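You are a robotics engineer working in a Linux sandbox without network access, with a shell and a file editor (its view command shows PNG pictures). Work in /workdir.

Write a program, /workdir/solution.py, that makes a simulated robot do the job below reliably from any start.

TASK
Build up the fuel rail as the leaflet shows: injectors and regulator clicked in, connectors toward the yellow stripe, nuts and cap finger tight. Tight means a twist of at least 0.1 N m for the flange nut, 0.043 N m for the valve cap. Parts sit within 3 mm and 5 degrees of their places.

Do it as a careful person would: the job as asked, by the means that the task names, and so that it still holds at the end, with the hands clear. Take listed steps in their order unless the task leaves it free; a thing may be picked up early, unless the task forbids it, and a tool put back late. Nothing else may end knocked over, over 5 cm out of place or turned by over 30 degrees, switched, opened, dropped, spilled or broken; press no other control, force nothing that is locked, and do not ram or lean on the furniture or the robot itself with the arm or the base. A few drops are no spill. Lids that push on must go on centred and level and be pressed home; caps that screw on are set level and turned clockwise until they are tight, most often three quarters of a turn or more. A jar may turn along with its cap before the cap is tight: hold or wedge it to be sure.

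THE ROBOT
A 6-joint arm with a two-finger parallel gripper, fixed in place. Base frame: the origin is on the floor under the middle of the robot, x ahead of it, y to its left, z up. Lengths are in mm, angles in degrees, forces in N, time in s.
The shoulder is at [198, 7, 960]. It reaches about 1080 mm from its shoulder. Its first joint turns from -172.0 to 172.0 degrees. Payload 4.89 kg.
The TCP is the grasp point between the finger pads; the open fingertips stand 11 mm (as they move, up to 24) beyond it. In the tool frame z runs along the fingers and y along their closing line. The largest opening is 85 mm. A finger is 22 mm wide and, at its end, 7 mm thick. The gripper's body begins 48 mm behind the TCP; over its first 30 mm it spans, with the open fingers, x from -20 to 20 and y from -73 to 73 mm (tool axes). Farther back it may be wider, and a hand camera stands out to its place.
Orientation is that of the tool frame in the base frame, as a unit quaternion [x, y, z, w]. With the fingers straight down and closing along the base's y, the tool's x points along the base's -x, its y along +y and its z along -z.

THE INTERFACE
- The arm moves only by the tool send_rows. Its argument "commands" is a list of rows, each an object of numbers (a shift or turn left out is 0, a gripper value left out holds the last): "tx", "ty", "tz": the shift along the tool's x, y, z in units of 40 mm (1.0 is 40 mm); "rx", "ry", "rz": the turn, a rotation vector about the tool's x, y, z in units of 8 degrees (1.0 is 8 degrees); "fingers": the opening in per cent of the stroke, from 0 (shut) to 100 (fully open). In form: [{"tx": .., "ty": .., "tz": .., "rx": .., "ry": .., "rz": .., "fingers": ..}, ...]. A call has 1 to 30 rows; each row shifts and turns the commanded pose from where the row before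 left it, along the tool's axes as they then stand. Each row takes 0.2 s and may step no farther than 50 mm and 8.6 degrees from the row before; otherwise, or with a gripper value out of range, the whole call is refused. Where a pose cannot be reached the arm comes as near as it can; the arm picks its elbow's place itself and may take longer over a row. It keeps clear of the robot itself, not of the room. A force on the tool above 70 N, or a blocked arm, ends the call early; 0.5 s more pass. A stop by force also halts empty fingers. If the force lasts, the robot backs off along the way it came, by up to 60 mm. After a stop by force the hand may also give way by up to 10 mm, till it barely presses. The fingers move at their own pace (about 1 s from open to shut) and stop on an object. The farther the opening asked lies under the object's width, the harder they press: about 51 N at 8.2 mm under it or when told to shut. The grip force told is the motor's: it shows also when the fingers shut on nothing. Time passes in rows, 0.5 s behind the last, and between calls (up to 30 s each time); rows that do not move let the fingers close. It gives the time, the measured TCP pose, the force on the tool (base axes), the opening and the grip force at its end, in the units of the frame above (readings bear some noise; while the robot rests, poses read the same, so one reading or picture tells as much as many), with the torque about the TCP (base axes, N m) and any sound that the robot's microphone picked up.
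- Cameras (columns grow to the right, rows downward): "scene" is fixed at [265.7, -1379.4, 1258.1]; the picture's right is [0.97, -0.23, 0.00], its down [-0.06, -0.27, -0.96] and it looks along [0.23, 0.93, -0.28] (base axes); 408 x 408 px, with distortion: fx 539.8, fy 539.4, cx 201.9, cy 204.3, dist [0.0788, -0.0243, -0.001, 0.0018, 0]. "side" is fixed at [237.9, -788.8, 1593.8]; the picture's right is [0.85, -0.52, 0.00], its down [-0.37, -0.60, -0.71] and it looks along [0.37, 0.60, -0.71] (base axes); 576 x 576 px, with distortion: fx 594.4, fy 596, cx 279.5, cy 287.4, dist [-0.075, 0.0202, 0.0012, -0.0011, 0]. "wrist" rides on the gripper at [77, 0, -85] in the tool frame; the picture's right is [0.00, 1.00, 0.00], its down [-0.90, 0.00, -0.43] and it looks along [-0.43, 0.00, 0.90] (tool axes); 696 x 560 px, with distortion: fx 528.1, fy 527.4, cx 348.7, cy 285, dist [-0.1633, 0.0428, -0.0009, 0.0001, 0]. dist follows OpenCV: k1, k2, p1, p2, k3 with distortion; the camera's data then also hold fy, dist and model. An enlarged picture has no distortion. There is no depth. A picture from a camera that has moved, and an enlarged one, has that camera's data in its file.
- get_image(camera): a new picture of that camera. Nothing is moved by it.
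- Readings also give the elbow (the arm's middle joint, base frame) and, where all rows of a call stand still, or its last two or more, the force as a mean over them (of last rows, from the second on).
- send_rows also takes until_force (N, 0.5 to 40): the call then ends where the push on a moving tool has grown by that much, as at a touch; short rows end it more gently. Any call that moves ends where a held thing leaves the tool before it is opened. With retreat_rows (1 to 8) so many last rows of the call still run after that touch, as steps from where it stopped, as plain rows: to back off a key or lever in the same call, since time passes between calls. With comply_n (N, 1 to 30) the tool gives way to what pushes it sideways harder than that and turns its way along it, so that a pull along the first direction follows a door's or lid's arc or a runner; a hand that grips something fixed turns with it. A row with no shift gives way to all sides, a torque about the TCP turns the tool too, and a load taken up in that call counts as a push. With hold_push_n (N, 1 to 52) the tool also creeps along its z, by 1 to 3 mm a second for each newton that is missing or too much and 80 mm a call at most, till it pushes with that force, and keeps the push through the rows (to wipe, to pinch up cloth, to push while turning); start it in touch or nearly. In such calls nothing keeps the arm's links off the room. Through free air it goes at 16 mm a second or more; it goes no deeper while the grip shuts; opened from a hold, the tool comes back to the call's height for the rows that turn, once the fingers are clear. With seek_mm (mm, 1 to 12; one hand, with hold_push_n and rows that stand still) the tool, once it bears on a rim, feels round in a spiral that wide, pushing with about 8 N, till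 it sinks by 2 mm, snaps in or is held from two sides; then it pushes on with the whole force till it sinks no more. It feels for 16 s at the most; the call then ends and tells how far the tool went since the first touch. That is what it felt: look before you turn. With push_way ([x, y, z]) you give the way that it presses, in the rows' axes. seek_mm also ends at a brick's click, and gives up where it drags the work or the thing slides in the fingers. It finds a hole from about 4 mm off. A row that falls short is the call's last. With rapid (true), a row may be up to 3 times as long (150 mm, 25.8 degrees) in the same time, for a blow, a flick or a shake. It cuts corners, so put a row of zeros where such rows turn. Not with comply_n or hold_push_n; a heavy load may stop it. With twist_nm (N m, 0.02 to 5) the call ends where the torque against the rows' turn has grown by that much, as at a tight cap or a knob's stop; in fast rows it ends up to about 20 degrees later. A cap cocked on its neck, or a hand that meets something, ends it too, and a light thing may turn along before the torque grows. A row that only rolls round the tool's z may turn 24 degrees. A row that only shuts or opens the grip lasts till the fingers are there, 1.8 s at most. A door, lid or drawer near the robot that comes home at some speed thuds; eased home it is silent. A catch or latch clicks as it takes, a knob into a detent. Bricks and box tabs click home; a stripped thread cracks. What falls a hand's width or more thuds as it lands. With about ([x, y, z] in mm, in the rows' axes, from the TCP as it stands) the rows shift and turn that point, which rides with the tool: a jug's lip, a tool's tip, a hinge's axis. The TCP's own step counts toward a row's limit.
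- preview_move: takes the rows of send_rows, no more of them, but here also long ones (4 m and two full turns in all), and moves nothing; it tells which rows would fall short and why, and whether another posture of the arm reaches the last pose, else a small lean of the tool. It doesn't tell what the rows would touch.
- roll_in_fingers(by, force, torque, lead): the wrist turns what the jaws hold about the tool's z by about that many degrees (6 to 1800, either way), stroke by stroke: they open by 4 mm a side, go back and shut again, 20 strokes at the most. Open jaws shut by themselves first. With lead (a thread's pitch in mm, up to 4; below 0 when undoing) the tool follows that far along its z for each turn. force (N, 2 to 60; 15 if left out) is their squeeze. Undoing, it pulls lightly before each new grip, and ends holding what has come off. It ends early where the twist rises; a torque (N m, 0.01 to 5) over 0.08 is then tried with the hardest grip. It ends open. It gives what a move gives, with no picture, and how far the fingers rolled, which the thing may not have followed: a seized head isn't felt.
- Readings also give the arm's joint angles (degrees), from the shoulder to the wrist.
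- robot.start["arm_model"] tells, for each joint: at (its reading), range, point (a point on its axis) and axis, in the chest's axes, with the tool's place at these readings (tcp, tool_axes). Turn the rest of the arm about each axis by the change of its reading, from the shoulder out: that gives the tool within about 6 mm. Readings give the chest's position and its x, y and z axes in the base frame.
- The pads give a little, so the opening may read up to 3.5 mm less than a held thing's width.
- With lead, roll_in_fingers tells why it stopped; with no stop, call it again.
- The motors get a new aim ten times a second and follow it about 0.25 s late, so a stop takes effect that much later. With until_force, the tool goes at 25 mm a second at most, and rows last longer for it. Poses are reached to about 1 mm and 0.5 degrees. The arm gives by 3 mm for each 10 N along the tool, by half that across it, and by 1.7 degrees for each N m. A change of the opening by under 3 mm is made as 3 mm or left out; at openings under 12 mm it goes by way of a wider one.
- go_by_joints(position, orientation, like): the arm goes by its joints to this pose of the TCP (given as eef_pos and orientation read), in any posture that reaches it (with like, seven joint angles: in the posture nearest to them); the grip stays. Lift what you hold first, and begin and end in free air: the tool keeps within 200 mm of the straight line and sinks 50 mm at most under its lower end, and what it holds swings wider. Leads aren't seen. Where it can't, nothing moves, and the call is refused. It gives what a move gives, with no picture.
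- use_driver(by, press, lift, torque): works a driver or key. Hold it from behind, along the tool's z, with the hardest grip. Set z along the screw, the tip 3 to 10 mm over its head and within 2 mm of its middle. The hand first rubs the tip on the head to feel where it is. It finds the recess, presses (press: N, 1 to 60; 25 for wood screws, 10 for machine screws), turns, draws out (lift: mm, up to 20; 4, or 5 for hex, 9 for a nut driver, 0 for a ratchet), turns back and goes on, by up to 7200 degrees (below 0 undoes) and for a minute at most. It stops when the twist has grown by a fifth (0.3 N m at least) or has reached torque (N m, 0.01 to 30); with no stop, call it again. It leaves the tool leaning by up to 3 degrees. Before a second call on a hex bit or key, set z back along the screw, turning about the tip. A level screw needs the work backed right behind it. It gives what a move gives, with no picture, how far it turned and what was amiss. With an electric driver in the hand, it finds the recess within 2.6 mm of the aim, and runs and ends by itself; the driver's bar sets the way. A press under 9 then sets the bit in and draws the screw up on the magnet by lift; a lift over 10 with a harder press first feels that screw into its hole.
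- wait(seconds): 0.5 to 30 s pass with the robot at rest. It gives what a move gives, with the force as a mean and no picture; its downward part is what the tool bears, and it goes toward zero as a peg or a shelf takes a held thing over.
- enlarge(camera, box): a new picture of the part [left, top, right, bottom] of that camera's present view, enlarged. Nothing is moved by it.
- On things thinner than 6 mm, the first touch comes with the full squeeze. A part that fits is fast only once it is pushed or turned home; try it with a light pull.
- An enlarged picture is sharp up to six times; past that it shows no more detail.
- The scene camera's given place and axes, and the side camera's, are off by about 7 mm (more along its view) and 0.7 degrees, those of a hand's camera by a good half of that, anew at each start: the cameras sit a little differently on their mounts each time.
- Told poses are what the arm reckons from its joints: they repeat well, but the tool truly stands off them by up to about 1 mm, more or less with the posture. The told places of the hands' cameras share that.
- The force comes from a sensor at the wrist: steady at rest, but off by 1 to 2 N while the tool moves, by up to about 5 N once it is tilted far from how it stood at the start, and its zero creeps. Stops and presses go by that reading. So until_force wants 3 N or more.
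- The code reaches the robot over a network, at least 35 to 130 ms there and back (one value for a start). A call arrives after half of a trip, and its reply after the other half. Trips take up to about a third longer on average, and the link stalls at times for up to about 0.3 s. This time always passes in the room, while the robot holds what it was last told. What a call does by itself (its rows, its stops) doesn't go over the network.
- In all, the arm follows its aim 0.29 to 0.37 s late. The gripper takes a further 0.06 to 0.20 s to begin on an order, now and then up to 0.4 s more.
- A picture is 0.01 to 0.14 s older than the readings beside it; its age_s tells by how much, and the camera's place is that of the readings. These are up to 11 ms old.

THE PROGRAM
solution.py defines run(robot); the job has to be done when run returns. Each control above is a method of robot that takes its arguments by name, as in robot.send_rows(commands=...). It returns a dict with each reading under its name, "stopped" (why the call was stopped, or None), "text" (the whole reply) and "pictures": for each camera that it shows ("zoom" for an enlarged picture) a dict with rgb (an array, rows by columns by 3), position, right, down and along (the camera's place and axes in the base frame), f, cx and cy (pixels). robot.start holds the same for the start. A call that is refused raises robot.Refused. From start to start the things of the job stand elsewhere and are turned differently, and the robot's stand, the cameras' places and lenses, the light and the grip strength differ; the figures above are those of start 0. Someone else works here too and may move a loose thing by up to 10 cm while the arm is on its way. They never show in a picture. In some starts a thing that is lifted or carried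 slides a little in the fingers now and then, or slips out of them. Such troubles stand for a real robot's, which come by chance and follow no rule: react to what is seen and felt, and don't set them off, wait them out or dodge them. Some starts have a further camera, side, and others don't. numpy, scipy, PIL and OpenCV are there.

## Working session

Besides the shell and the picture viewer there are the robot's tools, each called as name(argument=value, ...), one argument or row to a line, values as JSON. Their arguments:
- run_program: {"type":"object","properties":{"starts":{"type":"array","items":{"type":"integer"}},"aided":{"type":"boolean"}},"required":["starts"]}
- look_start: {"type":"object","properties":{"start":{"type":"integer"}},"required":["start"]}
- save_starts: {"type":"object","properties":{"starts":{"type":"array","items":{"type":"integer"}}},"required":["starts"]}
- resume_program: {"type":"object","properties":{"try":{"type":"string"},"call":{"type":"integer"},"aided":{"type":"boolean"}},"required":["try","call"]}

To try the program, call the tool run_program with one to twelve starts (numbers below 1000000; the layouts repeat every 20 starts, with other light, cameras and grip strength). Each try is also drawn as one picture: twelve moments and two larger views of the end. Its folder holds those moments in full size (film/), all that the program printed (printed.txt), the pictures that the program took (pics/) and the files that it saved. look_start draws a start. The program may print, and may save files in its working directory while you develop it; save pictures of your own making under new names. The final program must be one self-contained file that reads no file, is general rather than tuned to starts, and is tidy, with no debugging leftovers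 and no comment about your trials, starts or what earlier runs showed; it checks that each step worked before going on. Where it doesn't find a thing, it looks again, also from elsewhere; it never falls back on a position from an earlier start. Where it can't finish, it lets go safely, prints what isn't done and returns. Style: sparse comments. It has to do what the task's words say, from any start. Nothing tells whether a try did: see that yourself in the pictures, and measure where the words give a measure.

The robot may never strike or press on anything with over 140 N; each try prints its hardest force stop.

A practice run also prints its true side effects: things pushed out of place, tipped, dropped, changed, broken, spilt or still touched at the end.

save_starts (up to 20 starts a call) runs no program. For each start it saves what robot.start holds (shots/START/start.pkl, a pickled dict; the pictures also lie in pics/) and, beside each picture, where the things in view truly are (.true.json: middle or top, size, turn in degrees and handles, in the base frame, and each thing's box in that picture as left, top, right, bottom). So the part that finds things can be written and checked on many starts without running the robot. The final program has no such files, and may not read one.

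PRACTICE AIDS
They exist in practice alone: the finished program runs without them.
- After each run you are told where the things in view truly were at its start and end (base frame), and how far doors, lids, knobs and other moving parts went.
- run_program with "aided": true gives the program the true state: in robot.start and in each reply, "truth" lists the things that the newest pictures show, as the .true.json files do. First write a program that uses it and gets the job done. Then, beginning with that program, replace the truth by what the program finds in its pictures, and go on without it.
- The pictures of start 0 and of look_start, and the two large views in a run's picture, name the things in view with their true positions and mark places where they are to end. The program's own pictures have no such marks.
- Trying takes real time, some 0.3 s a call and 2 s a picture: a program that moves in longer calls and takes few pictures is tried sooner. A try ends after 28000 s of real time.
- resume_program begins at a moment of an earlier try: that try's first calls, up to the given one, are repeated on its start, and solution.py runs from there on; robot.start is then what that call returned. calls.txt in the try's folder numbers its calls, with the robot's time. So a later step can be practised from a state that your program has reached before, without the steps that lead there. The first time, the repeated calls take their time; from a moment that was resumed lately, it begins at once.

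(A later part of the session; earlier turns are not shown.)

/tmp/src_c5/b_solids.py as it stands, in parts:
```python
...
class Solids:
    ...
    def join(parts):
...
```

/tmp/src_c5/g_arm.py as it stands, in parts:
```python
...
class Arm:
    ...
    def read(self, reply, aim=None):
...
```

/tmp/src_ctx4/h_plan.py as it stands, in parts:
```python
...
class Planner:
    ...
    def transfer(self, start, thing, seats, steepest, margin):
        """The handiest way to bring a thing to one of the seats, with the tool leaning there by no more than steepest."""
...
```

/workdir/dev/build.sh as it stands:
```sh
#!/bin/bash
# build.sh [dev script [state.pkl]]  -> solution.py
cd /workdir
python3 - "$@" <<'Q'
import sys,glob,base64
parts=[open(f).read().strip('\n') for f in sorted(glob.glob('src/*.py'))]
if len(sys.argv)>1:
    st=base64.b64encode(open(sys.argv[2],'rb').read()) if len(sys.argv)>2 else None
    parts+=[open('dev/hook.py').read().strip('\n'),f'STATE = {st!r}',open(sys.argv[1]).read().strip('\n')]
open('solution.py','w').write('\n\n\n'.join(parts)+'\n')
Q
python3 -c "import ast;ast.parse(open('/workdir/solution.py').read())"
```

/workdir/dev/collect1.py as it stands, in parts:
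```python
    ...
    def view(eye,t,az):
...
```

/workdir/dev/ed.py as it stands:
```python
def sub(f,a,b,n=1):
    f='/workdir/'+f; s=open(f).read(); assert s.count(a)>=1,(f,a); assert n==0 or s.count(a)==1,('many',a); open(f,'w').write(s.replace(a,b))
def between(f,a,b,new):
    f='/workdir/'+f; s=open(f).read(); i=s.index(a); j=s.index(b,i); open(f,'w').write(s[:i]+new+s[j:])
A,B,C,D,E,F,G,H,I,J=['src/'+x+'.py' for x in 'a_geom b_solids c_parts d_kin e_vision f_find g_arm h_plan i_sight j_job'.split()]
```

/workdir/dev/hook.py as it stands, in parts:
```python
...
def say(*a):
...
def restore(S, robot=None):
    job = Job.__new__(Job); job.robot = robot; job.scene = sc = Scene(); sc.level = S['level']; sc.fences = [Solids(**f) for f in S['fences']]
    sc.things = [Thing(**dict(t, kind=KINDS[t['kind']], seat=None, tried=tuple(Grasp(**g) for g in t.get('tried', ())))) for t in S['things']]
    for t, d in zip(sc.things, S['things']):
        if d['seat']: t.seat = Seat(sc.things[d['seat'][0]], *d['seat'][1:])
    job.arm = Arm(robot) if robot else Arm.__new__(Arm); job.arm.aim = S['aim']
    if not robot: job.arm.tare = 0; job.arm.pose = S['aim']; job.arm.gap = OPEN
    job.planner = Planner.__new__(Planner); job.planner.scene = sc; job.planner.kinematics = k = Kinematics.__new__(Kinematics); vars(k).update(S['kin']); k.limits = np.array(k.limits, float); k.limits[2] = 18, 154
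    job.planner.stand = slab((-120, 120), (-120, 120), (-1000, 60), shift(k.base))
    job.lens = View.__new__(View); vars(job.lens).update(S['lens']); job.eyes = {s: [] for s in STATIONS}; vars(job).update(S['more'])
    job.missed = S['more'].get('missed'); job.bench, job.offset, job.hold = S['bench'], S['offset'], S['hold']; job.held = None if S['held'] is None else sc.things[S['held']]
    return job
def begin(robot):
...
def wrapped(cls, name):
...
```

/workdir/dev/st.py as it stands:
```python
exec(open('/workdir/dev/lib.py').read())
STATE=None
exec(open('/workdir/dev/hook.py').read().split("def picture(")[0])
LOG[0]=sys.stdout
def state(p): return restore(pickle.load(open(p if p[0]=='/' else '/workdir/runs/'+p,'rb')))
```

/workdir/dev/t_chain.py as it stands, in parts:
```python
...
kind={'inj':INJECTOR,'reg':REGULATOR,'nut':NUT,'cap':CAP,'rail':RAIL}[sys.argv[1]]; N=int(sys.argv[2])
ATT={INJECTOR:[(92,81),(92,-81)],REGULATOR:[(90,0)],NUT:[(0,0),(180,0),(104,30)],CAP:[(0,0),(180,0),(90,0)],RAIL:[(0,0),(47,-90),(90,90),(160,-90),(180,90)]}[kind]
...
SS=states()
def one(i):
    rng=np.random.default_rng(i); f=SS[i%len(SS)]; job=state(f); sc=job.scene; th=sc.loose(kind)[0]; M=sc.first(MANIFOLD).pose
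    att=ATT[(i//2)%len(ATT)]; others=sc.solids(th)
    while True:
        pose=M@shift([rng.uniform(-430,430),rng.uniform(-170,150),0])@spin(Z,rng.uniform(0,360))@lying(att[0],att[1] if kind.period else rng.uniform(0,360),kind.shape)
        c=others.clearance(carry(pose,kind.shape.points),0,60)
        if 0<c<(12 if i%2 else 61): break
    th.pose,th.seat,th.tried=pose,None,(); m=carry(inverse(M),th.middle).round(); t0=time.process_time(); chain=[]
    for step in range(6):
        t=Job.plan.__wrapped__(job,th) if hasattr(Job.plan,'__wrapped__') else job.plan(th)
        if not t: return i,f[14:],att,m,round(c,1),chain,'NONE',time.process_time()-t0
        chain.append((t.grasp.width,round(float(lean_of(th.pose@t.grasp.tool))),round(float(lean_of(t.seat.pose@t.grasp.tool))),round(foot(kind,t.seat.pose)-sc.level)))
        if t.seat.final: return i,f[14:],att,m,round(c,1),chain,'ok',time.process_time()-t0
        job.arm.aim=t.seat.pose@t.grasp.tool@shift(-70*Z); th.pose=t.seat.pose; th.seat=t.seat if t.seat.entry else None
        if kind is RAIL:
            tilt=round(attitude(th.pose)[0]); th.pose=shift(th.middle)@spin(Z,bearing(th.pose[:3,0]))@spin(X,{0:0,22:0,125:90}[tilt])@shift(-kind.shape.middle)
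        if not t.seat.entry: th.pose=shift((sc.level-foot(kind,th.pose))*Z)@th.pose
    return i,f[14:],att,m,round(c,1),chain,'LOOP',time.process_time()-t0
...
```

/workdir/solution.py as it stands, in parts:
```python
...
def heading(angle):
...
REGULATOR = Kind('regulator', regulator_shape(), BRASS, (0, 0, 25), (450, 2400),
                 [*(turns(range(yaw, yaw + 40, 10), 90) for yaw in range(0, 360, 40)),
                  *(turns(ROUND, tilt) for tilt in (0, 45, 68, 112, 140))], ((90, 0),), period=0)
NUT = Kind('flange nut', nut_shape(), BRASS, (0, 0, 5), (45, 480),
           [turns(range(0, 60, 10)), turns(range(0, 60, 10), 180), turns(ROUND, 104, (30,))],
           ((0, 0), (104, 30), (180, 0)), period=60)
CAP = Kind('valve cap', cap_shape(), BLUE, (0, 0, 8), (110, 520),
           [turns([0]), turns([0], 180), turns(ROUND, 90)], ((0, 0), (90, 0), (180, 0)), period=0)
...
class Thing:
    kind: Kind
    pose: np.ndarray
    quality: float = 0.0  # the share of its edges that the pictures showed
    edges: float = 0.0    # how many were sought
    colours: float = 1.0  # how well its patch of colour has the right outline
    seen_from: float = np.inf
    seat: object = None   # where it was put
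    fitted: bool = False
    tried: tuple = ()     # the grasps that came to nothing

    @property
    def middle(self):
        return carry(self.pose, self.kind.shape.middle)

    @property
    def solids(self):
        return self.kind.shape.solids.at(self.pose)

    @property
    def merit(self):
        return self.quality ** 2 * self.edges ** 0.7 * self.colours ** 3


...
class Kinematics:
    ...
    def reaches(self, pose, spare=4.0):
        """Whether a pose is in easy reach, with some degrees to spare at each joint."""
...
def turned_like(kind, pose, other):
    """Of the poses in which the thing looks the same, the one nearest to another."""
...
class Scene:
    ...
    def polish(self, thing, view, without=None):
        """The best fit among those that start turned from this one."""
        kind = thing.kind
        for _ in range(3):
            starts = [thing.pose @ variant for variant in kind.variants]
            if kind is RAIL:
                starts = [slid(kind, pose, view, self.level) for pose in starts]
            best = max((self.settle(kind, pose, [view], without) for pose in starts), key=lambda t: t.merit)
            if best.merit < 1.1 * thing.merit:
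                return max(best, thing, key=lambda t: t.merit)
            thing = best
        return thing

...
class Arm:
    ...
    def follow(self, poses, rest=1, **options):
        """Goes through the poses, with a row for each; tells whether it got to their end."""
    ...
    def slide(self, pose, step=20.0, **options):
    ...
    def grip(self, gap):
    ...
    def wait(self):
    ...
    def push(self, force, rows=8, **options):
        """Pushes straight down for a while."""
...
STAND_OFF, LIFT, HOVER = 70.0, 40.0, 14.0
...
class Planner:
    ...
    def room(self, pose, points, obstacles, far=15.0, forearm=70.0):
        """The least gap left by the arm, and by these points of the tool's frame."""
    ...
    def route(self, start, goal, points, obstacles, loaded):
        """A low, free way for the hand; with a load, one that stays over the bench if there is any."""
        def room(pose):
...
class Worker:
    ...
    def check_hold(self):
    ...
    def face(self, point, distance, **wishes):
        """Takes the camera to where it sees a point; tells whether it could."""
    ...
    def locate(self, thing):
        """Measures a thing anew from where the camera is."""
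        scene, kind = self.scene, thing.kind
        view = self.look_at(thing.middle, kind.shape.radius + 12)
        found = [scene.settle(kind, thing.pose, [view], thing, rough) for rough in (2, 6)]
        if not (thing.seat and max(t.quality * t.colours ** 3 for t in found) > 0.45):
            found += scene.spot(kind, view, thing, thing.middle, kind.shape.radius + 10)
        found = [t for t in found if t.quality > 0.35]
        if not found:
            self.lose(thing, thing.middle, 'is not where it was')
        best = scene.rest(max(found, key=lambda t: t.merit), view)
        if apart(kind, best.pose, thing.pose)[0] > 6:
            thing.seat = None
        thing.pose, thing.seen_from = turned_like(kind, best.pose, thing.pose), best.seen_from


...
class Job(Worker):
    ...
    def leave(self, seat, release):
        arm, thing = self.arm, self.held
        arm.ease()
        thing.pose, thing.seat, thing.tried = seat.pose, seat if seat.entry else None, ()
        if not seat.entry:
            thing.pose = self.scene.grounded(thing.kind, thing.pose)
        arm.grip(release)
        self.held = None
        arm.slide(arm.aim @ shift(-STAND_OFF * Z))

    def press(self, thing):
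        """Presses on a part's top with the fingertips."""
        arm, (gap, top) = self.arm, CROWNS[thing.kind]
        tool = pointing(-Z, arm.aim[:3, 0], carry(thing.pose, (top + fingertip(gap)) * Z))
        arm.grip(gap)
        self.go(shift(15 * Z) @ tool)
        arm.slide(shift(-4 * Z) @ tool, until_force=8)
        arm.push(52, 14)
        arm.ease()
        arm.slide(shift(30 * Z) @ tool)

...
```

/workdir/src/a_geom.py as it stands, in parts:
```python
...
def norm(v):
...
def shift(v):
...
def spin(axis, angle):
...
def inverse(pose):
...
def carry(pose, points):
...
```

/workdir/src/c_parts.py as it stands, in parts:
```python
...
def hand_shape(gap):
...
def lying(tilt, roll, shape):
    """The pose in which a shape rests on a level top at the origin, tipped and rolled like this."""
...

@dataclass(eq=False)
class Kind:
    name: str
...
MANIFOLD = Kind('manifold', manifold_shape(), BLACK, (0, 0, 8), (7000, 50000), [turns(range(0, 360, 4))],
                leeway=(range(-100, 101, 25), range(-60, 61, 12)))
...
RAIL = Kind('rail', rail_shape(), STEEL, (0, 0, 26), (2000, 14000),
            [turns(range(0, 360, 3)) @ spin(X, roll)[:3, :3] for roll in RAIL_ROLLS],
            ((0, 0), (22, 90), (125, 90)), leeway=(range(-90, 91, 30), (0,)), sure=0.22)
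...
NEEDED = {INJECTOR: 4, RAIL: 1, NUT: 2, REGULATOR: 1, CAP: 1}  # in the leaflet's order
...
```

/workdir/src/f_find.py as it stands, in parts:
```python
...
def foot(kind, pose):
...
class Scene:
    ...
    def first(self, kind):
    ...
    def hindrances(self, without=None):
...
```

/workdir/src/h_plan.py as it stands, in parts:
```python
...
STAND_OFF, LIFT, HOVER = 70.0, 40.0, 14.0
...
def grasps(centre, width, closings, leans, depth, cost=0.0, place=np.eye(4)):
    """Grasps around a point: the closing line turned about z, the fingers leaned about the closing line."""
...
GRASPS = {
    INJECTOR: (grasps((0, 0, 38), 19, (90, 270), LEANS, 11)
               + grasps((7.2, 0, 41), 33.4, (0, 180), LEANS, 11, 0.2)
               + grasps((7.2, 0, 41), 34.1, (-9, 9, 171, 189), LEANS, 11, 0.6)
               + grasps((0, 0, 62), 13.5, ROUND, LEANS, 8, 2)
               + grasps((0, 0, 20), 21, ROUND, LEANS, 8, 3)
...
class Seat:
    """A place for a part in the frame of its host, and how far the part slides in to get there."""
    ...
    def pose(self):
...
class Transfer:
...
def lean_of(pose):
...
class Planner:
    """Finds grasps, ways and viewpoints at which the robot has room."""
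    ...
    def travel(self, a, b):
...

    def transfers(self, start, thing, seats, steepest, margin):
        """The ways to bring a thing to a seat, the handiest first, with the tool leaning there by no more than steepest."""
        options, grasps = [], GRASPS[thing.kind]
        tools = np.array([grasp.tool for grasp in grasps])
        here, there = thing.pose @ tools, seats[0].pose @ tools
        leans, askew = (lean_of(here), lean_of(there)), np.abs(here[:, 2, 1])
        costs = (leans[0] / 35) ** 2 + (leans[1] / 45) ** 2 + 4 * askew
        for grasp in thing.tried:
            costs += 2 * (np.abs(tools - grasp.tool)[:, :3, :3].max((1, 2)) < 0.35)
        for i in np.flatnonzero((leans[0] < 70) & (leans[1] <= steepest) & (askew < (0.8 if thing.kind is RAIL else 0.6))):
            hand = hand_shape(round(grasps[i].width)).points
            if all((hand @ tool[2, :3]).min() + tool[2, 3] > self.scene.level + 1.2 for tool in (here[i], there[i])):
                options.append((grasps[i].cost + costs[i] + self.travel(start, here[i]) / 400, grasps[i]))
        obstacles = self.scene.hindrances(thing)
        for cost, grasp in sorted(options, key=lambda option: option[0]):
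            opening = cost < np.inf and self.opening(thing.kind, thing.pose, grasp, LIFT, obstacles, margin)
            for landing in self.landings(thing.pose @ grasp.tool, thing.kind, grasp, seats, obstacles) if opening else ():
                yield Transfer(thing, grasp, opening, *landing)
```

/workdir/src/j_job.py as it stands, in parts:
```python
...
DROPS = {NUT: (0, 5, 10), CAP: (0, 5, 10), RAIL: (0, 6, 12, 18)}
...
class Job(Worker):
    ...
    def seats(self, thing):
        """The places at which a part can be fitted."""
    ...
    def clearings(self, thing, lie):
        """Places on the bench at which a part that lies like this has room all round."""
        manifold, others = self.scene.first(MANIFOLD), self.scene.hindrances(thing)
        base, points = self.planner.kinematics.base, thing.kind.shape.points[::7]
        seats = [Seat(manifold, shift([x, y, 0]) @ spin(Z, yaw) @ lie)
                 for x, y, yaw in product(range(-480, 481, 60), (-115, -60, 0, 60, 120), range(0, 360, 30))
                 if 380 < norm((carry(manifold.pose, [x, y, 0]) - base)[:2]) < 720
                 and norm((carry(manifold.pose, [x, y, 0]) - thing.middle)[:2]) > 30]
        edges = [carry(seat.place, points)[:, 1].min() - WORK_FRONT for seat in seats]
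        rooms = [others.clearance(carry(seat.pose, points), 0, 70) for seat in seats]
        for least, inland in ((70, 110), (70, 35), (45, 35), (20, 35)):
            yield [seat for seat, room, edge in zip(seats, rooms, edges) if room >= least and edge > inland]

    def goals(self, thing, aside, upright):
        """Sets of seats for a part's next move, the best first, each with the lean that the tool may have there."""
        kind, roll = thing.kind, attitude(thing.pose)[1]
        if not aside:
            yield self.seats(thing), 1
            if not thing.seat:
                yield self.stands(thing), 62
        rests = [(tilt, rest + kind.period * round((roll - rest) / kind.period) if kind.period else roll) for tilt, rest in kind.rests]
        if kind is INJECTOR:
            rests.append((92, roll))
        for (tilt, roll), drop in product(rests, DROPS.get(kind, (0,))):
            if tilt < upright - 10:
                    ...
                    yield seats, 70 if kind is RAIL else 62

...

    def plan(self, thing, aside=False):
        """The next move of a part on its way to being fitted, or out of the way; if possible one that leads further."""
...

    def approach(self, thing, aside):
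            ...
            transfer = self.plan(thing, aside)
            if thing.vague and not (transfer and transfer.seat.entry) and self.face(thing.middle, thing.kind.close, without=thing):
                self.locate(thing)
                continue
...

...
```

```bash
cd /workdir && python3 - <<'Q'
exec(open('/workdir/dev/ed.py').read())
sub(H,"            hand = hand_shape(round(grasps[i].width)).points\n","            hand = np.vstack([hand_shape(round(grasps[i].width + more)).points for more in (0, 5)])\n")
sub('dev/t_chain.py',"def one(i):\n","""def one(i):
    import signal
    def h(*a): raise TimeoutError
    signal.signal(signal.SIGALRM,h); signal.alarm(90)
    try: return one_(i)
    except TimeoutError: return i,'',ATT[(i//2)%len(ATT)],0,0,[],'SLOW '+' '.join(f.name for f in traceback.extract_tb(sys.exc_info()[2])),90
    finally: signal.alarm(0)
def one_(i):
""")
Q
export OMP_NUM_THREADS=1; timeout 500 python3 dev/t_chain.py rail 10 v 2>&1 | cut -c1-200
```

```text
28 states [(((0, 0), 'ok', 1), 2), (((47, -90), 'ok', 1), 1), (((47, -90), 'ok', 2), 1), (((90, 90), 'SLOW one one_ plan moves transfers landings opening clear <genexpr> room clearance _amin h', 0), 1
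0 018_start0/state_225.pkl (0, 0) [118. -84.  23.] 8.1 [(22, 0, 0, 96)] ok 0s
1 019_start2/state_211.pkl (0, 0) [-406.   71.   23.] 7.9 [(22, 0, 0, 96)] ok 0s
2 019_start5/state_187.pkl (47, -90) [-268. -152.   14.] 52.3 [(22, 47, 0, 96)] ok 0s
3 020_start10/state_250.pkl (47, -90) [-108. -141.   14.] 6.3 [(22, 54, 30, 1), (22, 0, 0, 96)] ok 1s
4  (90, 90) 0 0 [] SLOW one one_ plan moves transfers landings opening clear <genexpr> room clearance _amin h 90s
5 020_start6/state_240.pkl (90, 90) [ 121. -136.   26.] 9.4 [(20.2, 0, 68, 12), (22, 0, 0, 96)] ok 15s
6 020_start7/state_228.pkl (160, -90) [-324. -153.   21.] 16.4 [(22, 20, 55, 1), (20.2, 15, 69, 13), (22, 0, 0, 96)] ok 23s
7 020_start9/state_221.pkl (160, -90) [108. 117.  21.] 2.0 [(22, 20, 55, 1), (20.2, 0, 68, 13), (22, 0, 0, 96)] ok 34s
8 021_start1/state_221.pkl (180, 90) [-149.  146.   23.] 15.9 [(22, 0, 55, 0), (20.2, 0, 68, 12), (22, 0, 0, 95)] ok 43s
9 021_start10/state_205.pkl (180, 90) [ 252. -108.   23.] 0.9 [(22, 0, 55, 1), (20.2, 0, 68, 13), (22, 0, 0, 96)] ok 41s
```

```bash
cd /workdir && cat > /tmp/r4.py <<'Q'
import sys; sys.argv=['x','rail','1']; __name__='x'
exec(open('/workdir/dev/t_chain.py').read())
from collections import Counter
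_l=Planner.landings
def landings(self,start,kind,grasp,seats,obstacles):
    t0=time.process_time(); n=0
    try:
        for x in _l(self,start,kind,grasp,seats,obstacles): n+=1; yield x
    finally: print('grasp',grasp.width,grasp.tool[:3,3].round(1),'lean %.0f'%lean_of(seats[0].pose@grasp.tool),'foot %.0f'%(foot(kind,seats[0].pose)-self.scene.level),len(seats),'seats',n,'%.1fs'%(time.process_time()-t0))
Planner.landings=landings
print(one(4))
Q
OMP_NUM_THREADS=1 python3 /tmp/r4.py | cut -c1-150 | head -50
```

```text
grasp 20.2 [-0.  13.8 23.1] lean 68 foot 13 21 seats 0 0.4s
grasp 20.2 [-0.  16.8 23.1] lean 68 foot 13 21 seats 0 0.4s
grasp 20.2 [-0.  19.3 23.1] lean 68 foot 13 21 seats 0 0.4s
grasp 20.2 [ 5.  18.7 23.1] lean 69 foot 13 21 seats 0 0.4s
grasp 20.2 [-5.  18.7 23.1] lean 69 foot 13 21 seats 0 0.4s
grasp 20.2 [-0.  21.3 23.1] lean 68 foot 13 21 seats 0 0.4s
grasp 20.2 [ 5.5 20.6 23.1] lean 69 foot 13 21 seats 0 0.4s
grasp 20.2 [-5.5 20.6 23.1] lean 69 foot 13 21 seats 0 0.4s
grasp 20.2 [ 6.  19.8 23.1] lean 68 foot 13 21 seats 0 0.4s
grasp 20.2 [-6.  19.8 23.1] lean 68 foot 13 21 seats 0 0.4s
grasp 20.2 [-0.7 20.7 23.1] lean 69 foot 13 21 seats 0 0.4s
grasp 20.2 [ 0.7 20.7 23.1] lean 69 foot 13 21 seats 0 0.4s
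grasp 20.2 [ 4.  23.8 23.1] lean 68 foot 13 21 seats 0 0.4s
grasp 20.2 [-4.  23.8 23.1] lean 68 foot 13 21 seats 0 0.4s
grasp 20.2 [ 8.  21.8 23.1] lean 68 foot 13 21 seats 0 0.4s
grasp 20.2 [-8.  21.8 23.1] lean 68 foot 13 21 seats 0 0.4s
grasp 20.2 [ 2.3 24.1 23.1] lean 69 foot 13 21 seats 0 0.4s
grasp 20.2 [10.  22.  23.1] lean 69 foot 13 21 seats 0 0.4s
grasp 20.2 [-2.3 24.1 23.1] lean 69 foot 13 21 seats 0 0.4s
grasp 20.2 [-10.   22.   23.1] lean 69 foot 13 21 seats 0 0.3s
grasp 20.2 [-2.1 23.2 23.1] lean 69 foot 13 21 seats 0 0.4s
grasp 20.2 [13.4 19.  23.1] lean 69 foot 13 21 seats 0 0.4s
grasp 20.2 [ 2.1 23.2 23.1] lean 69 foot 13 21 seats 0 0.4s
grasp 20.2 [-13.4  19.   23.1] lean 69 foot 13 21 seats 0 0.4s
grasp 20.2 [ 9.  19.8 23.1] lean 68 foot 13 21 seats 0 0.4s
grasp 20.2 [-9.  19.8 23.1] lean 68 foot 13 21 seats 0 0.4s
grasp 20.2 [14.3 20.7 23.1] lean 69 foot 13 21 seats 0 0.3s
grasp 20.2 [-14.3  20.7  23.1] lean 69 foot 13 21 seats 0 0.4s
grasp 20.2 [11.  23.8 23.1] lean 68 foot 13 21 seats 0 0.4s
grasp 20.2 [-11.   23.8  23.1] lean 68 foot 13 21 seats 0 0.4s
grasp 20.2 [ 7.  21.8 23.1] lean 68 foot 13 21 seats 0 0.4s
grasp 20.2 [-7.  21.8 23.1] lean 68 foot 13 21 seats 0 0.4s
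grasp 20.2 [-5.  22.  23.1] lean 69 foot 13 21 seats 0 0.4s
grasp 20.2 [ 5.  22.  23.1] lean 69 foot 13 21 seats 0 0.4s
grasp 20.2 [-1.6 19.  23.1] lean 69 foot 13 21 seats 0 0.4s
grasp 20.2 [12.9 23.2 23.1] lean 69 foot 13 21 seats 0 0.4s
grasp 20.2 [ 1.6 19.  23.1] lean 69 foot 13 21 seats 0 0.4s
grasp 20.2 [-12.9  23.2  23.1] lean 69 foot 13 21 seats 0 0.3s
grasp 20.2 [-0.  13.8 23.1] lean 68 foot 13 21 seats 0 0.4s
grasp 20.2 [-0.  16.8 23.1] lean 68 foot 13 21 seats 0 0.4s
grasp 20.2 [-0.  19.3 23.1] lean 68 foot 13 21 seats 0 0.4s
grasp 20.2 [ 5.  18.7 23.1] lean 69 foot 13 21 seats 0 0.4s
grasp 20.2 [-5.  18.7 23.1] lean 69 foot 13 21 seats 0 0.4s
grasp 20.2 [-0.  21.3 23.1] lean 68 foot 13 21 seats 0 0.4s
grasp 20.2 [ 5.5 20.6 23.1] lean 69 foot 13 21 seats 0 0.4s
grasp 20.2 [-5.5 20.6 23.1] lean 69 foot 13 21 seats 0 0.4s
grasp 20.2 [ 6.  19.8 23.1] lean 68 foot 13 21 seats 0 0.4s
grasp 20.2 [-6.  19.8 23.1] lean 68 foot 13 21 seats 0 0.4s
grasp 20.2 [-0.7 20.7 23.1] lean 69 foot 13 21 seats 0 0.4s
grasp 20.2 [ 0.7 20.7 23.1] lean 69 foot 13 21 seats 0 0.4s
```

```bash
cd /workdir && python3 - <<'Q'
exec(open('/workdir/dev/ed.py').read())
s=open('/workdir/'+H).read()
i=s.index("        obstacles = self.scene.hindrances(thing)\n        for cost, grasp in sorted(options")
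s=s[:i]+'''        obstacles, covered = self.scene.hindrances(thing), set()
        for cost, grasp in sorted(options, key=lambda option: option[0]):
            axes = tuple(grasp.tool[:3, :3].round(2).flat)
            opening = cost < np.inf and axes not in covered and self.opening(thing.kind, thing.pose, grasp, LIFT, obstacles, margin)
            if opening:
                if not seats[0].entry:  # on the open bench, grasps that are turned alike fare alike
                    covered.add(axes)
                for landing in self.landings(thing.pose @ grasp.tool, thing.kind, grasp, seats, obstacles):
                    yield Transfer(thing, grasp, opening, *landing)
'''
open('/workdir/'+H,'w').write(s)
Q
export OMP_NUM_THREADS=1; timeout 570 python3 dev/t_chain.py rail 30 v 2>&1 | cut -c1-200
```

```text
28 states [(((0, 0), 'ok', 1), 6), (((47, -90), 'ok', 1), 4), (((47, -90), 'ok', 2), 2), (((90, 90), 'SLOW one one_ plan moves transfers landings opening clear <genexpr> room clearance _all_dispatcher
0 018_start0/state_225.pkl (0, 0) [118. -84.  23.] 8.1 [(22, 0, 0, 96)] ok 0s
1 019_start2/state_211.pkl (0, 0) [-406.   71.   23.] 7.9 [(22, 0, 0, 96)] ok 0s
2 019_start5/state_187.pkl (47, -90) [-268. -152.   14.] 52.3 [(22, 47, 0, 96)] ok 0s
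3 020_start10/state_250.pkl (47, -90) [-108. -141.   14.] 6.3 [(22, 54, 30, 1), (22, 0, 0, 96)] ok 1s
4  (90, 90) 0 0 [] SLOW one one_ plan moves transfers landings opening clear <genexpr> room clearance _all_dispatcher h 90s
5 020_start6/state_240.pkl (90, 90) [ 121. -136.   26.] 9.4 [(20.2, 0, 68, 12), (22, 0, 0, 96)] ok 10s
6 020_start7/state_228.pkl (160, -90) [-324. -153.   21.] 16.4 [(22, 20, 55, 1), (20.2, 15, 69, 13), (22, 0, 0, 96)] ok 23s
7 020_start9/state_221.pkl (160, -90) [108. 117.  21.] 2.0 [(22, 20, 55, 1), (20.2, 0, 68, 13), (22, 0, 0, 96)] ok 26s
8 021_start1/state_221.pkl (180, 90) [-149.  146.   23.] 15.9 [(22, 0, 55, 0), (20.2, 0, 68, 12), (22, 0, 0, 95)] ok 54s
9 021_start10/state_205.pkl (180, 90) [ 252. -108.   23.] 0.9 [(22, 0, 55, 1), (20.2, 0, 68, 13), (22, 0, 0, 96)] ok 31s
10 021_start11/state_192.pkl (0, 0) [393.  94.  23.] 22.1 [(22, 0, 0, 96)] ok 0s
11 021_start13/state_222.pkl (0, 0) [341. -32.  23.] 7.2 [(22, 0, 0, 96)] ok 0s
12 021_start14/state_204.pkl (47, -90) [-214.  133.   14.] 0.6 [(22, 54, 30, 1), (22, 0, 0, 97)] ok 2s
13 021_start15/state_257.pkl (47, -90) [-205. -145.   14.] 2.8 [(22, 47, 0, 95)] ok 0s
14 021_start16/state_164.pkl (90, 90) [405. -74.  26.] 38.5 [(20.2, 15, 69, 13), (22, 0, 0, 96)] ok 6s
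15 021_start3/state_205.pkl (90, 90) [-130. -162.   26.] 1.0 [(20.2, 0, 68, 12), (22, 0, 0, 95)] ok 10s
16  (160, -90) 0 0 [] SLOW one one_ plan moves transfers opening clear <genexpr> room clearance _all_dispatcher h 90s
17  (160, -90) 0 0 [] SLOW one one_ plan moves transfers opening clear <genexpr> room clearance _amax h 90s
18 022_start18/state_236.pkl (180, 90) [ 362. -128.   23.] 23.9 [(22, 0, 55, 1), (20.2, 0, 68, 13), (22, 0, 0, 96)] ok 23s
19 022_start19/state_218.pkl (180, 90) [358. 127.  23.] 2.6 [(22, 0, 55, 1), (20.2, 15, 69, 13), (22, 0, 0, 96)] ok 20s
20 022_start20/state_246.pkl (0, 0) [-170. -147.   23.] 33.9 [(22, 0, 0, 96)] ok 0s
21 022_start22/state_236.pkl (0, 0) [391. -61.  23.] 2.3 [(22, 0, 0, 96)] ok 0s
22 022_start24/state_228.pkl (47, -90) [-269. -149.   14.] 13.2 [(22, 47, 0, 95)] ok 0s
23 022_start25/state_187.pkl (47, -90) [406. -18.  14.] 3.6 [(22, 47, 0, 96)] ok 0s
24 022_start26/state_230.pkl (90, 90) [ 381. -160.   26.] 5.7 [(20.2, 0, 68, 13), (22, 0, 0, 96)] ok 9s
25 022_start27/state_310.pkl (90, 90) [ 367. -161.   26.] 1.2 [(20.2, 0, 68, 13), (22, 0, 0, 96)] ok 7s
26 022_start29/state_190.pkl (160, -90) [-140.  119.   21.] 30.9 [(22, 20, 55, 0), (20.2, 0, 68, 12), (22, 0, 0, 96)] ok 25s
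27 022_start8/state_224.pkl (160, -90) [310. 120.  21.] 0.7 [(22, 20, 55, 1), (20.2, 0, 68, 13), (22, 0, 0, 96)] ok 29s
28 018_start0/state_225.pkl (180, 90) [303. 113.  23.] 1.7 [(22, 0, 55, 0), (20.2, 15, 69, 12), (22, 0, 0, 96)] ok 25s
29 019_start2/state_211.pkl (180, 90) [-202. -129.   23.] 11.9 [(22, 0, 55, 1), (20.2, 0, 68, 13), (22, 0, 0, 96)] ok 30s
```

```bash
cd /workdir && python3 - <<'Q'
exec(open('/workdir/dev/ed.py').read())
s=open('/workdir/'+H).read()
i=s.index("    def transfers(self, start, thing, seats, steepest, margin):")
s=s[:i]+'''    def handiest(self, start, thing, seat, steepest):
        """The grasps with which a thing could go to a seat on a bare bench, with the tool leaning there by no more than steepest."""
        costs, grasps = {}, GRASPS[thing.kind]
        tools = np.array([grasp.tool for grasp in grasps])
        here, there = thing.pose @ tools, seat.pose @ tools
        leans, askew = (lean_of(here), lean_of(there)), np.abs(here[:, 2, 1])
        awkward = (leans[0] / 35) ** 2 + (leans[1] / 45) ** 2 + 4 * askew
        for grasp in thing.tried:
            awkward += 2 * (np.abs(tools - grasp.tool)[:, :3, :3].max((1, 2)) < 0.35)
        for i in np.flatnonzero((leans[0] < 70) & (leans[1] <= steepest) & (askew < (0.8 if thing.kind is RAIL else 0.6))):
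            hand = np.vstack([hand_shape(round(grasps[i].width + more)).points for more in (0, 5)])
            if all((hand @ tool[2, :3]).min() + tool[2, 3] > self.scene.level + 1.2 for tool in (here[i], there[i])):
                costs[grasps[i]] = grasps[i].cost + awkward[i] + self.travel(start, here[i]) / 400
        return sorted((grasp for grasp in costs if costs[grasp] < np.inf), key=costs.get)

    def transfers(self, start, thing, goals):
        """The ways to bring a thing to the seats of one goal after another, the handiest first."""
        obstacles = self.scene.hindrances(thing)
        opening = lru_cache(None)(lambda grasp, margin: self.opening(thing.kind, thing.pose, grasp, LIFT, obstacles, margin))
        for seats, steepest in goals:
            covered = set()
            for margin, grasp in product((3, 1), self.handiest(start, thing, seats[0], steepest) if seats else ()):
                # On the open bench, grasps that are turned alike fare alike.
                key = grasp if seats[0].entry else tuple(grasp.tool[:3, :3].round(2).flat)
                if key not in covered and opening(grasp, margin):
                    covered.add(key)
                    for landing in self.landings(thing.pose @ grasp.tool, thing.kind, grasp, seats, obstacles):
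                        yield Transfer(thing, grasp, opening(grasp, margin), *landing)
'''
s=s.replace("@dataclass\nclass Grasp:","@dataclass(eq=False)\nclass Grasp:")
open('/workdir/'+H,'w').write(s)
between(J,"        for (tilt, roll), drop in product(rests","    def plan(self",'''        for tilt, roll in rests:
            clearings = self.clearings(thing, lying(tilt, roll, kind.shape)) if tilt < upright - 10 else ()
            for drop, seats in product(DROPS.get(kind, (0,)), clearings):
                yield [Seat(seat.host, shift(drop * Z) @ seat.place) for seat in seats], 70 if kind is RAIL else 62

    def moves(self, thing, aside=False, upright=360):
        """A part's possible moves, the best first; those to the bench leave it more upright than this tilt."""
        return self.planner.transfers(self.arm.aim, thing, self.goals(thing, aside, upright))

''')
Q
export OMP_NUM_THREADS=1; timeout 570 python3 dev/t_chain.py rail 30 2>&1 | cut -c1-400
```

```text
28 states [(((0, 0), 'ok', 1), 6), (((47, -90), 'ok', 1), 4), (((47, -90), 'ok', 2), 2), (((90, 90), 'SLOW one one_ plan transfers goals clearings clearance min _wrapreduction h', 0), 1), (((90, 90), 'ok', 2), 5), (((160, -90), 'SLOW one one_ plan transfers goals clearings clearance _amax h', 0), 1), (((160, -90), 'SLOW one one_ plan transfers goals clearings clearance min _wrapreduction h', 0), 1
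4  (90, 90) 0 0 [] SLOW one one_ plan transfers goals clearings clearance min _wrapreduction h 90s
16  (160, -90) 0 0 [] SLOW one one_ plan transfers goals clearings clearance min _wrapreduction h 90s
17  (160, -90) 0 0 [] SLOW one one_ plan transfers goals clearings clearance _amax h 90s
```

```bash
cd /workdir && python3 - <<'Q'
exec(open('/workdir/dev/ed.py').read())
sub(J,"base, points = self.planner.kinematics.base, thing.kind.shape.points[::7]","base, points = self.planner.kinematics.base, thing.kind.shape.points\n        points = points[::len(points) // 50]")
Q
cat > /tmp/r5.py <<'Q'
import sys; sys.argv=['x','rail','1']; __name__='x'
exec(open('/workdir/dev/t_chain.py').read())
print([len(k.shape.points) for k in NEEDED])
for f in SS:
    job=state(f); sc=job.scene; th=sc.first(RAIL); out=[]; t0=time.process_time()
    g=[g for g in GRASPS[RAIL] if g.width==20.2 and abs(g.tool[0,3])<0.1 and abs(g.tool[0,2])<0.1 and 16<g.tool[1,3]<17]
    sets=list(job.clearings(th,lying(22,90,RAIL.shape)))
    for drop in (12,18):
        seats=[Seat(s.host,shift(drop*Z)@s.place) for s in sets[-1]]
        out.append([len(list(job.planner.landings(job.arm.aim,RAIL,x,seats,sc.hindrances(th)))) for x in g])
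    print(f[14:],[len(s) for s in sets],out,carry(inverse(sc.first(MANIFOLD).pose),job.planner.kinematics.base).round(),'%.1f'%(time.process_time()-t0),flush=True)
Q
OMP_NUM_THREADS=1 timeout 550 python3 /tmp/r5.py
```

```text
[1078, 3184, 390, 758, 274]
018_start0/state_225.pkl [0, 0, 7, 60] [[6, 6], [6, 6]] [-172. -550.  220.] 2.5
019_start2/state_211.pkl [0, 3, 13, 73] [[7, 7], [7, 7]] [-121. -501.  220.] 2.3
019_start5/state_187.pkl [0, 0, 10, 71] [[6, 6], [6, 6]] [-121. -500.  221.] 2.4
020_start10/state_250.pkl [1, 10, 21, 79] [[9, 9], [9, 9]] [ -71. -500.  221.] 3.0
020_start4/state_241.pkl [0, 0, 1, 20] [[0, 0], [0, 0]] [-119. -699.  221.] 1.9
020_start6/state_240.pkl [0, 0, 5, 49] [[5, 5], [5, 5]] [-171. -549.  221.] 1.8
020_start7/state_228.pkl [0, 5, 12, 49] [[8, 8], [9, 9]] [  79. -600.  221.] 3.1
020_start9/state_221.pkl [0, 0, 3, 28] [[4, 4], [4, 4]] [-172. -599.  221.] 1.5
021_start1/state_221.pkl [2, 12, 22, 70] [[11, 11], [11, 11]] [ -20. -550.  221.] 3.4
021_start10/state_205.pkl [1, 10, 21, 79] [[9, 9], [9, 9]] [ -71. -500.  221.] 3.0
021_start11/state_192.pkl [0, 2, 7, 49] [[4, 4], [4, 4]] [-120. -551.  220.] 2.2
021_start13/state_222.pkl [0, 0, 3, 42] [[4, 4], [4, 4]] [-222. -599.  221.] 2.2
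021_start14/state_204.pkl [0, 0, 5, 48] [[3, 3], [4, 3]] [-263. -567.  221.] 1.8
021_start15/state_257.pkl [0, 0, 2, 37] [[2, 2], [2, 2]] [ -21. -550.  222.] 1.8
021_start16/state_164.pkl [0, 3, 7, 25] [[2, 2], [2, 2]] [ 129. -650.  222.] 1.9
021_start3/state_205.pkl [0, 0, 2, 42] [[6, 6], [6, 6]] [ -63. -567.  221.] 2.5
022_start12/state_253.pkl [0, 0, 2, 27] [[0, 0], [0, 0]] [-171. -699.  221.] 2.4
022_start17/state_227.pkl [0, 0, 1, 17] [[0, 0], [0, 0]] [-220. -700.  221.] 1.5
022_start18/state_236.pkl [0, 0, 1, 25] [[3, 3], [3, 3]] [-122. -600.  221.] 1.6
022_start19/state_218.pkl [0, 0, 1, 20] [[1, 1], [1, 1]] [ -71. -650.  221.] 1.6
022_start20/state_246.pkl [0, 0, 7, 60] [[6, 6], [6, 6]] [-171. -550.  221.] 2.3
022_start22/state_236.pkl [0, 3, 13, 75] [[9, 9], [9, 9]] [-120. -500.  220.] 2.5
022_start24/state_228.pkl [0, 0, 1, 19] [[0, 0], [0, 0]] [-120. -700.  221.] 1.8
022_start25/state_187.pkl [0, 0, 10, 73] [[6, 6], [6, 6]] [-119. -499.  220.] 2.2
022_start26/state_230.pkl [0, 0, 5, 49] [[5, 5], [5, 5]] [-170. -550.  221.] 1.8
022_start27/state_310.pkl [0, 5, 12, 48] [[8, 8], [8, 8]] [  80. -600.  220.] 3.0
022_start29/state_190.pkl [0, 0, 3, 27] [[4, 4], [4, 4]] [-171. -600.  221.] 1.5
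022_start8/state_224.pkl [0, 0, 2, 34] [[4, 4], [5, 5]] [ -72. -549.  221.] 1.9
```

```bash
cd /workdir && python3 - <<'Q'
exec(open('/workdir/dev/ed.py').read())
between(J,"    def clearings(self","        edges = [carry",'''    def clearings(self, thing, lie):
        """Places on the bench at which a part that lies like this has room all round."""
        manifold, others, shape = self.scene.first(MANIFOLD), self.scene.hindrances(thing), thing.kind.shape
        base, points = self.planner.kinematics.base, shape.points[::len(shape.points) // 50]
        spots = [spot for spot in product(range(-480, 481, 60), (-115, -60, 0, 60, 120), [0])
                 if 380 < norm((carry(manifold.pose, spot) - base)[:2]) < 700 + shape.radius
                 and norm((carry(manifold.pose, spot) - thing.middle)[:2]) > 30]
        seats = [Seat(manifold, shift(spot) @ spin(Z, yaw) @ lie) for spot, yaw in product(spots, range(0, 360, 30))]
''')
Q
OMP_NUM_THREADS=1 timeout 550 python3 /tmp/r5.py | awk '{print $6,$7,$8,$9}' | tr '\n' ';'
```

```text
   ;[[11, 11], [11, 11]];[[12, 12], [12, 12]];[[8, 8], [8, 8]];[[11, 11], [11, 11]];[[0, 0], [0, 0]];[[6, 6], [6, 6]];[[13, 13], [14, 14]];[[7, 7], [7, 7]];[[13, 13], [14, 14]];[[11, 11], [11, 11]];[[7, 7], [7, 7]];[[5, 5], [5, 5]];[[3, 3], [4, 3]];[[3, 3], [3, 3]];[[5, 5], [5, 5]];[[7, 7], [7, 7]];[[1, 1], [1, 1]];[[0, 0], [0, 0]];[[5, 5], [6, 6]];[[2, 2], [3, 3]];[[11, 11], [11, 11]];[[14, 14], [14, 14]];[[0, 0], [0, 0]];[[8, 8], [8, 8]];[[5, 5], [5, 5]];[[13, 13], [13, 13]];[[7, 7], [7, 7]];[[7, 7], [8, 8]];
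```

```bash
cd /workdir && grep -h "hold_push_n=52" runs/02[012]_*/log.txt | sed 's/.*F \[\([^]]*\)\] gap \([0-9.]*\).*|\(.*\)/\1 gap \2 \3/' | awk '{print $3,$5,$6,$7,$8,$9,$10,$11,$12,$13,$14}' | awk '{g=($2>5)?"reg":"inj"; $2=g; $1=int($1/3)*3; print}' | sort | uniq -c; grep -B3 -A3 "hold_push_n=52.*STOP" runs/022_start8/log.txt | cut -c1-250; grep -h "snap\|click" runs/02[012]_*/log.txt | grep -v "hold_push_n=52" | sed 's/.*hold_push_n=\([0-9]*\).*/push \1/' | cut -c1-100 | sort | uniq -c
```

```text
      1 3 reg heard: snap stops so far: 1, the hardest at
      3 48 inj heard: snap
      2 48 reg heard: snap
     65 51 inj heard: snap
      8 51 reg heard: snap
346 957.1 rows commands=[13.0] -> [606.6, -195.2, 978.4] F [-0.7, 0.0, -1.6] gap 13.2 0.1  | 
347 958.2 rows commands=2 -> [608.5, -195.8, 948.8] F [-0.7, -0.8, -0.6] gap 13.2 0.1  | 
348 959.8 rows commands=2 until_force=8 -> [608.8, -196.2, 937.3] F [-0.2, -0.4, 0.2] gap 13.2 0.0 STOP | stopped in row 2: touch
349 962.1 rows commands=14 hold_push_n=52 -> [609.7, -196.9, 936.3] F [-1.1, -2.3, 3.6] gap 13.2 2.2 STOP | heard: snap stops so far: 1, the hardest at 70 N stopped in row 9: the force on the tool passed its limit at 70 N (the readings are from after
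350 963.3 rows commands=2 -> [609.5, -196.8, 936.8] F [-0.2, -0.8, -0.9] gap 12.8 0.0  | stops so far: 1, the hardest at 70 N
351 964.6 rows commands=3 -> [608.4, -195.5, 964.7] F [0.2, -1.1, -1.2] gap 12.8 0.0  | stops so far: 1, the hardest at 70 N
## checkpoint 351
      1 320 941.3 rows commands=2 until_force=8 -> [186.4, -675.4, 909.0] F [-0.1, 2.3, -13.8] gap 36.0 46.2
      1 352 967.9 rows commands=2 until_force=8 -> [658.4, -246.2, 908.0] F [-2.9, 2.1, -14.4] gap 36.6 39.7
      1 push 20
      5 push 21
      7 push 22
      7 push 23
      6 push 24
      7 push 25
      8 push 26
      8 push 27
      2 push 28
```

```bash
cd /workdir && python3 - <<'Q'
exec(open('/workdir/dev/ed.py').read())
sub(J,"    def press(self, thing):","    def press(self, thing, force):")
sub(J,"arm.push(52, 14)","arm.push(force, 14)")
sub(J,"""        for _ in range(3):
            if arm.clicks == before:
                self.press(thing)
""","""        for force in (40, 47, 52, 52):
            if arm.clicks == before:
                self.press(thing, force)
""")
sub(C,"    tried: tuple = ()     # the grasps that came to nothing\n","    tried: tuple = ()     # the grasps that came to nothing\n    eyes: tuple = ()      # from where it was measured since it was last put down\n")
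sub(I,"        thing.pose, thing.seen_from = turned_like(kind, best.pose, thing.pose), best.seen_from","        thing.pose, thing.seen_from = turned_like(kind, best.pose, thing.pose), best.seen_from\n        thing.eyes += (view.eye,)")
sub(J,"thing.pose, thing.seat, thing.tried = seat.pose, seat if seat.entry else None, ()","thing.pose, thing.seat, thing.tried, thing.eyes = seat.pose, seat if seat.entry else None, (), ()")
sub(J,"""            if thing.vague and not (transfer and transfer.seat.entry) and self.face(thing.middle, thing.kind.close, without=thing):
""","""            if (thing.vague and not (transfer and transfer.seat.entry)
                    and self.face(thing.middle, thing.kind.close, unlike=thing.eyes[-2:], without=thing)):
""")
Q
cat > dev/x_drop.py <<'Q'
_run, _Job = run, Job
DROPPED = {}
@wrapped(Job, 'offer')
def _(f, self, seat):
    kind = self.held.kind; rng = np.random.default_rng(int(abs(self.scene.first(MANIFOLD).pose[0, 3]) * 1000) % 100000 + len(DROPPED))
    if kind in DROP and kind not in DROPPED:
        DROPPED[kind] = 1; arm = self.arm
        goal = shift((seat.entry + HOVER) * Z) @ seat.pose @ inverse(self.hold)
        points = np.vstack([hand_shape(round(arm.gap)).points, carry(self.hold, kind.shape.points)])
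        poses = self.planner.route(arm.aim, goal, points, self.scene.obstacles(self.held), True)
        arm.follow(poses[:max(1, min(int(rng.integers(2, 8)), len(poses) - 2))])
        if TILT and arm.gap > 6:
            axis = (arm.pose @ self.hold)[:3, 0] if kind is RAIL else heading(rng.uniform(0, 360))
            for angle in (rng.choice([-50, -25, 25, 50, 60]), 0):
                tool = shift(arm.aim[:3, 3]) @ spin(axis, angle) @ shift(-arm.aim[:3, 3]) @ arm.aim
                if self.planner.kinematics.reaches(tool) and self.planner.room(tool, points, self.scene.obstacles(self.held)) > 10: break
            arm.slide(tool)
        say('  DROP', kind.name, carry(inverse(self.scene.first(MANIFOLD).pose), carry(arm.pose @ self.hold, kind.shape.middle)), 'lean', lean_of(arm.pose))
        arm.grip(min(arm.gap + 35, 85)); arm.wait(); arm.grip(0); self.check_hold()
    return f(self, seat)
DROP, TILT = (RAIL, NUT, CAP, REGULATOR), True
def run(robot):
    global Job
    job = begin(robot); Job = lambda r: job
    try: _run(job.robot)
    except Exception: print(traceback.format_exc()); say(traceback.format_exc())
    finally: Job = _Job
    print('robot time', job.robot.last['time_s'], 'calls', job.robot.n)
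Q
python3 - <<'Q'
exec(open('/workdir/dev/ed.py').read())
sub('dev/hook.py',"Thing(**dict(t, kind","Thing(**dict(t, kind")
Q
dev/build.sh dev/x_drop.py && python3 -m pyflakes solution.py 2>/dev/null | head
```

```text
(no output)
```

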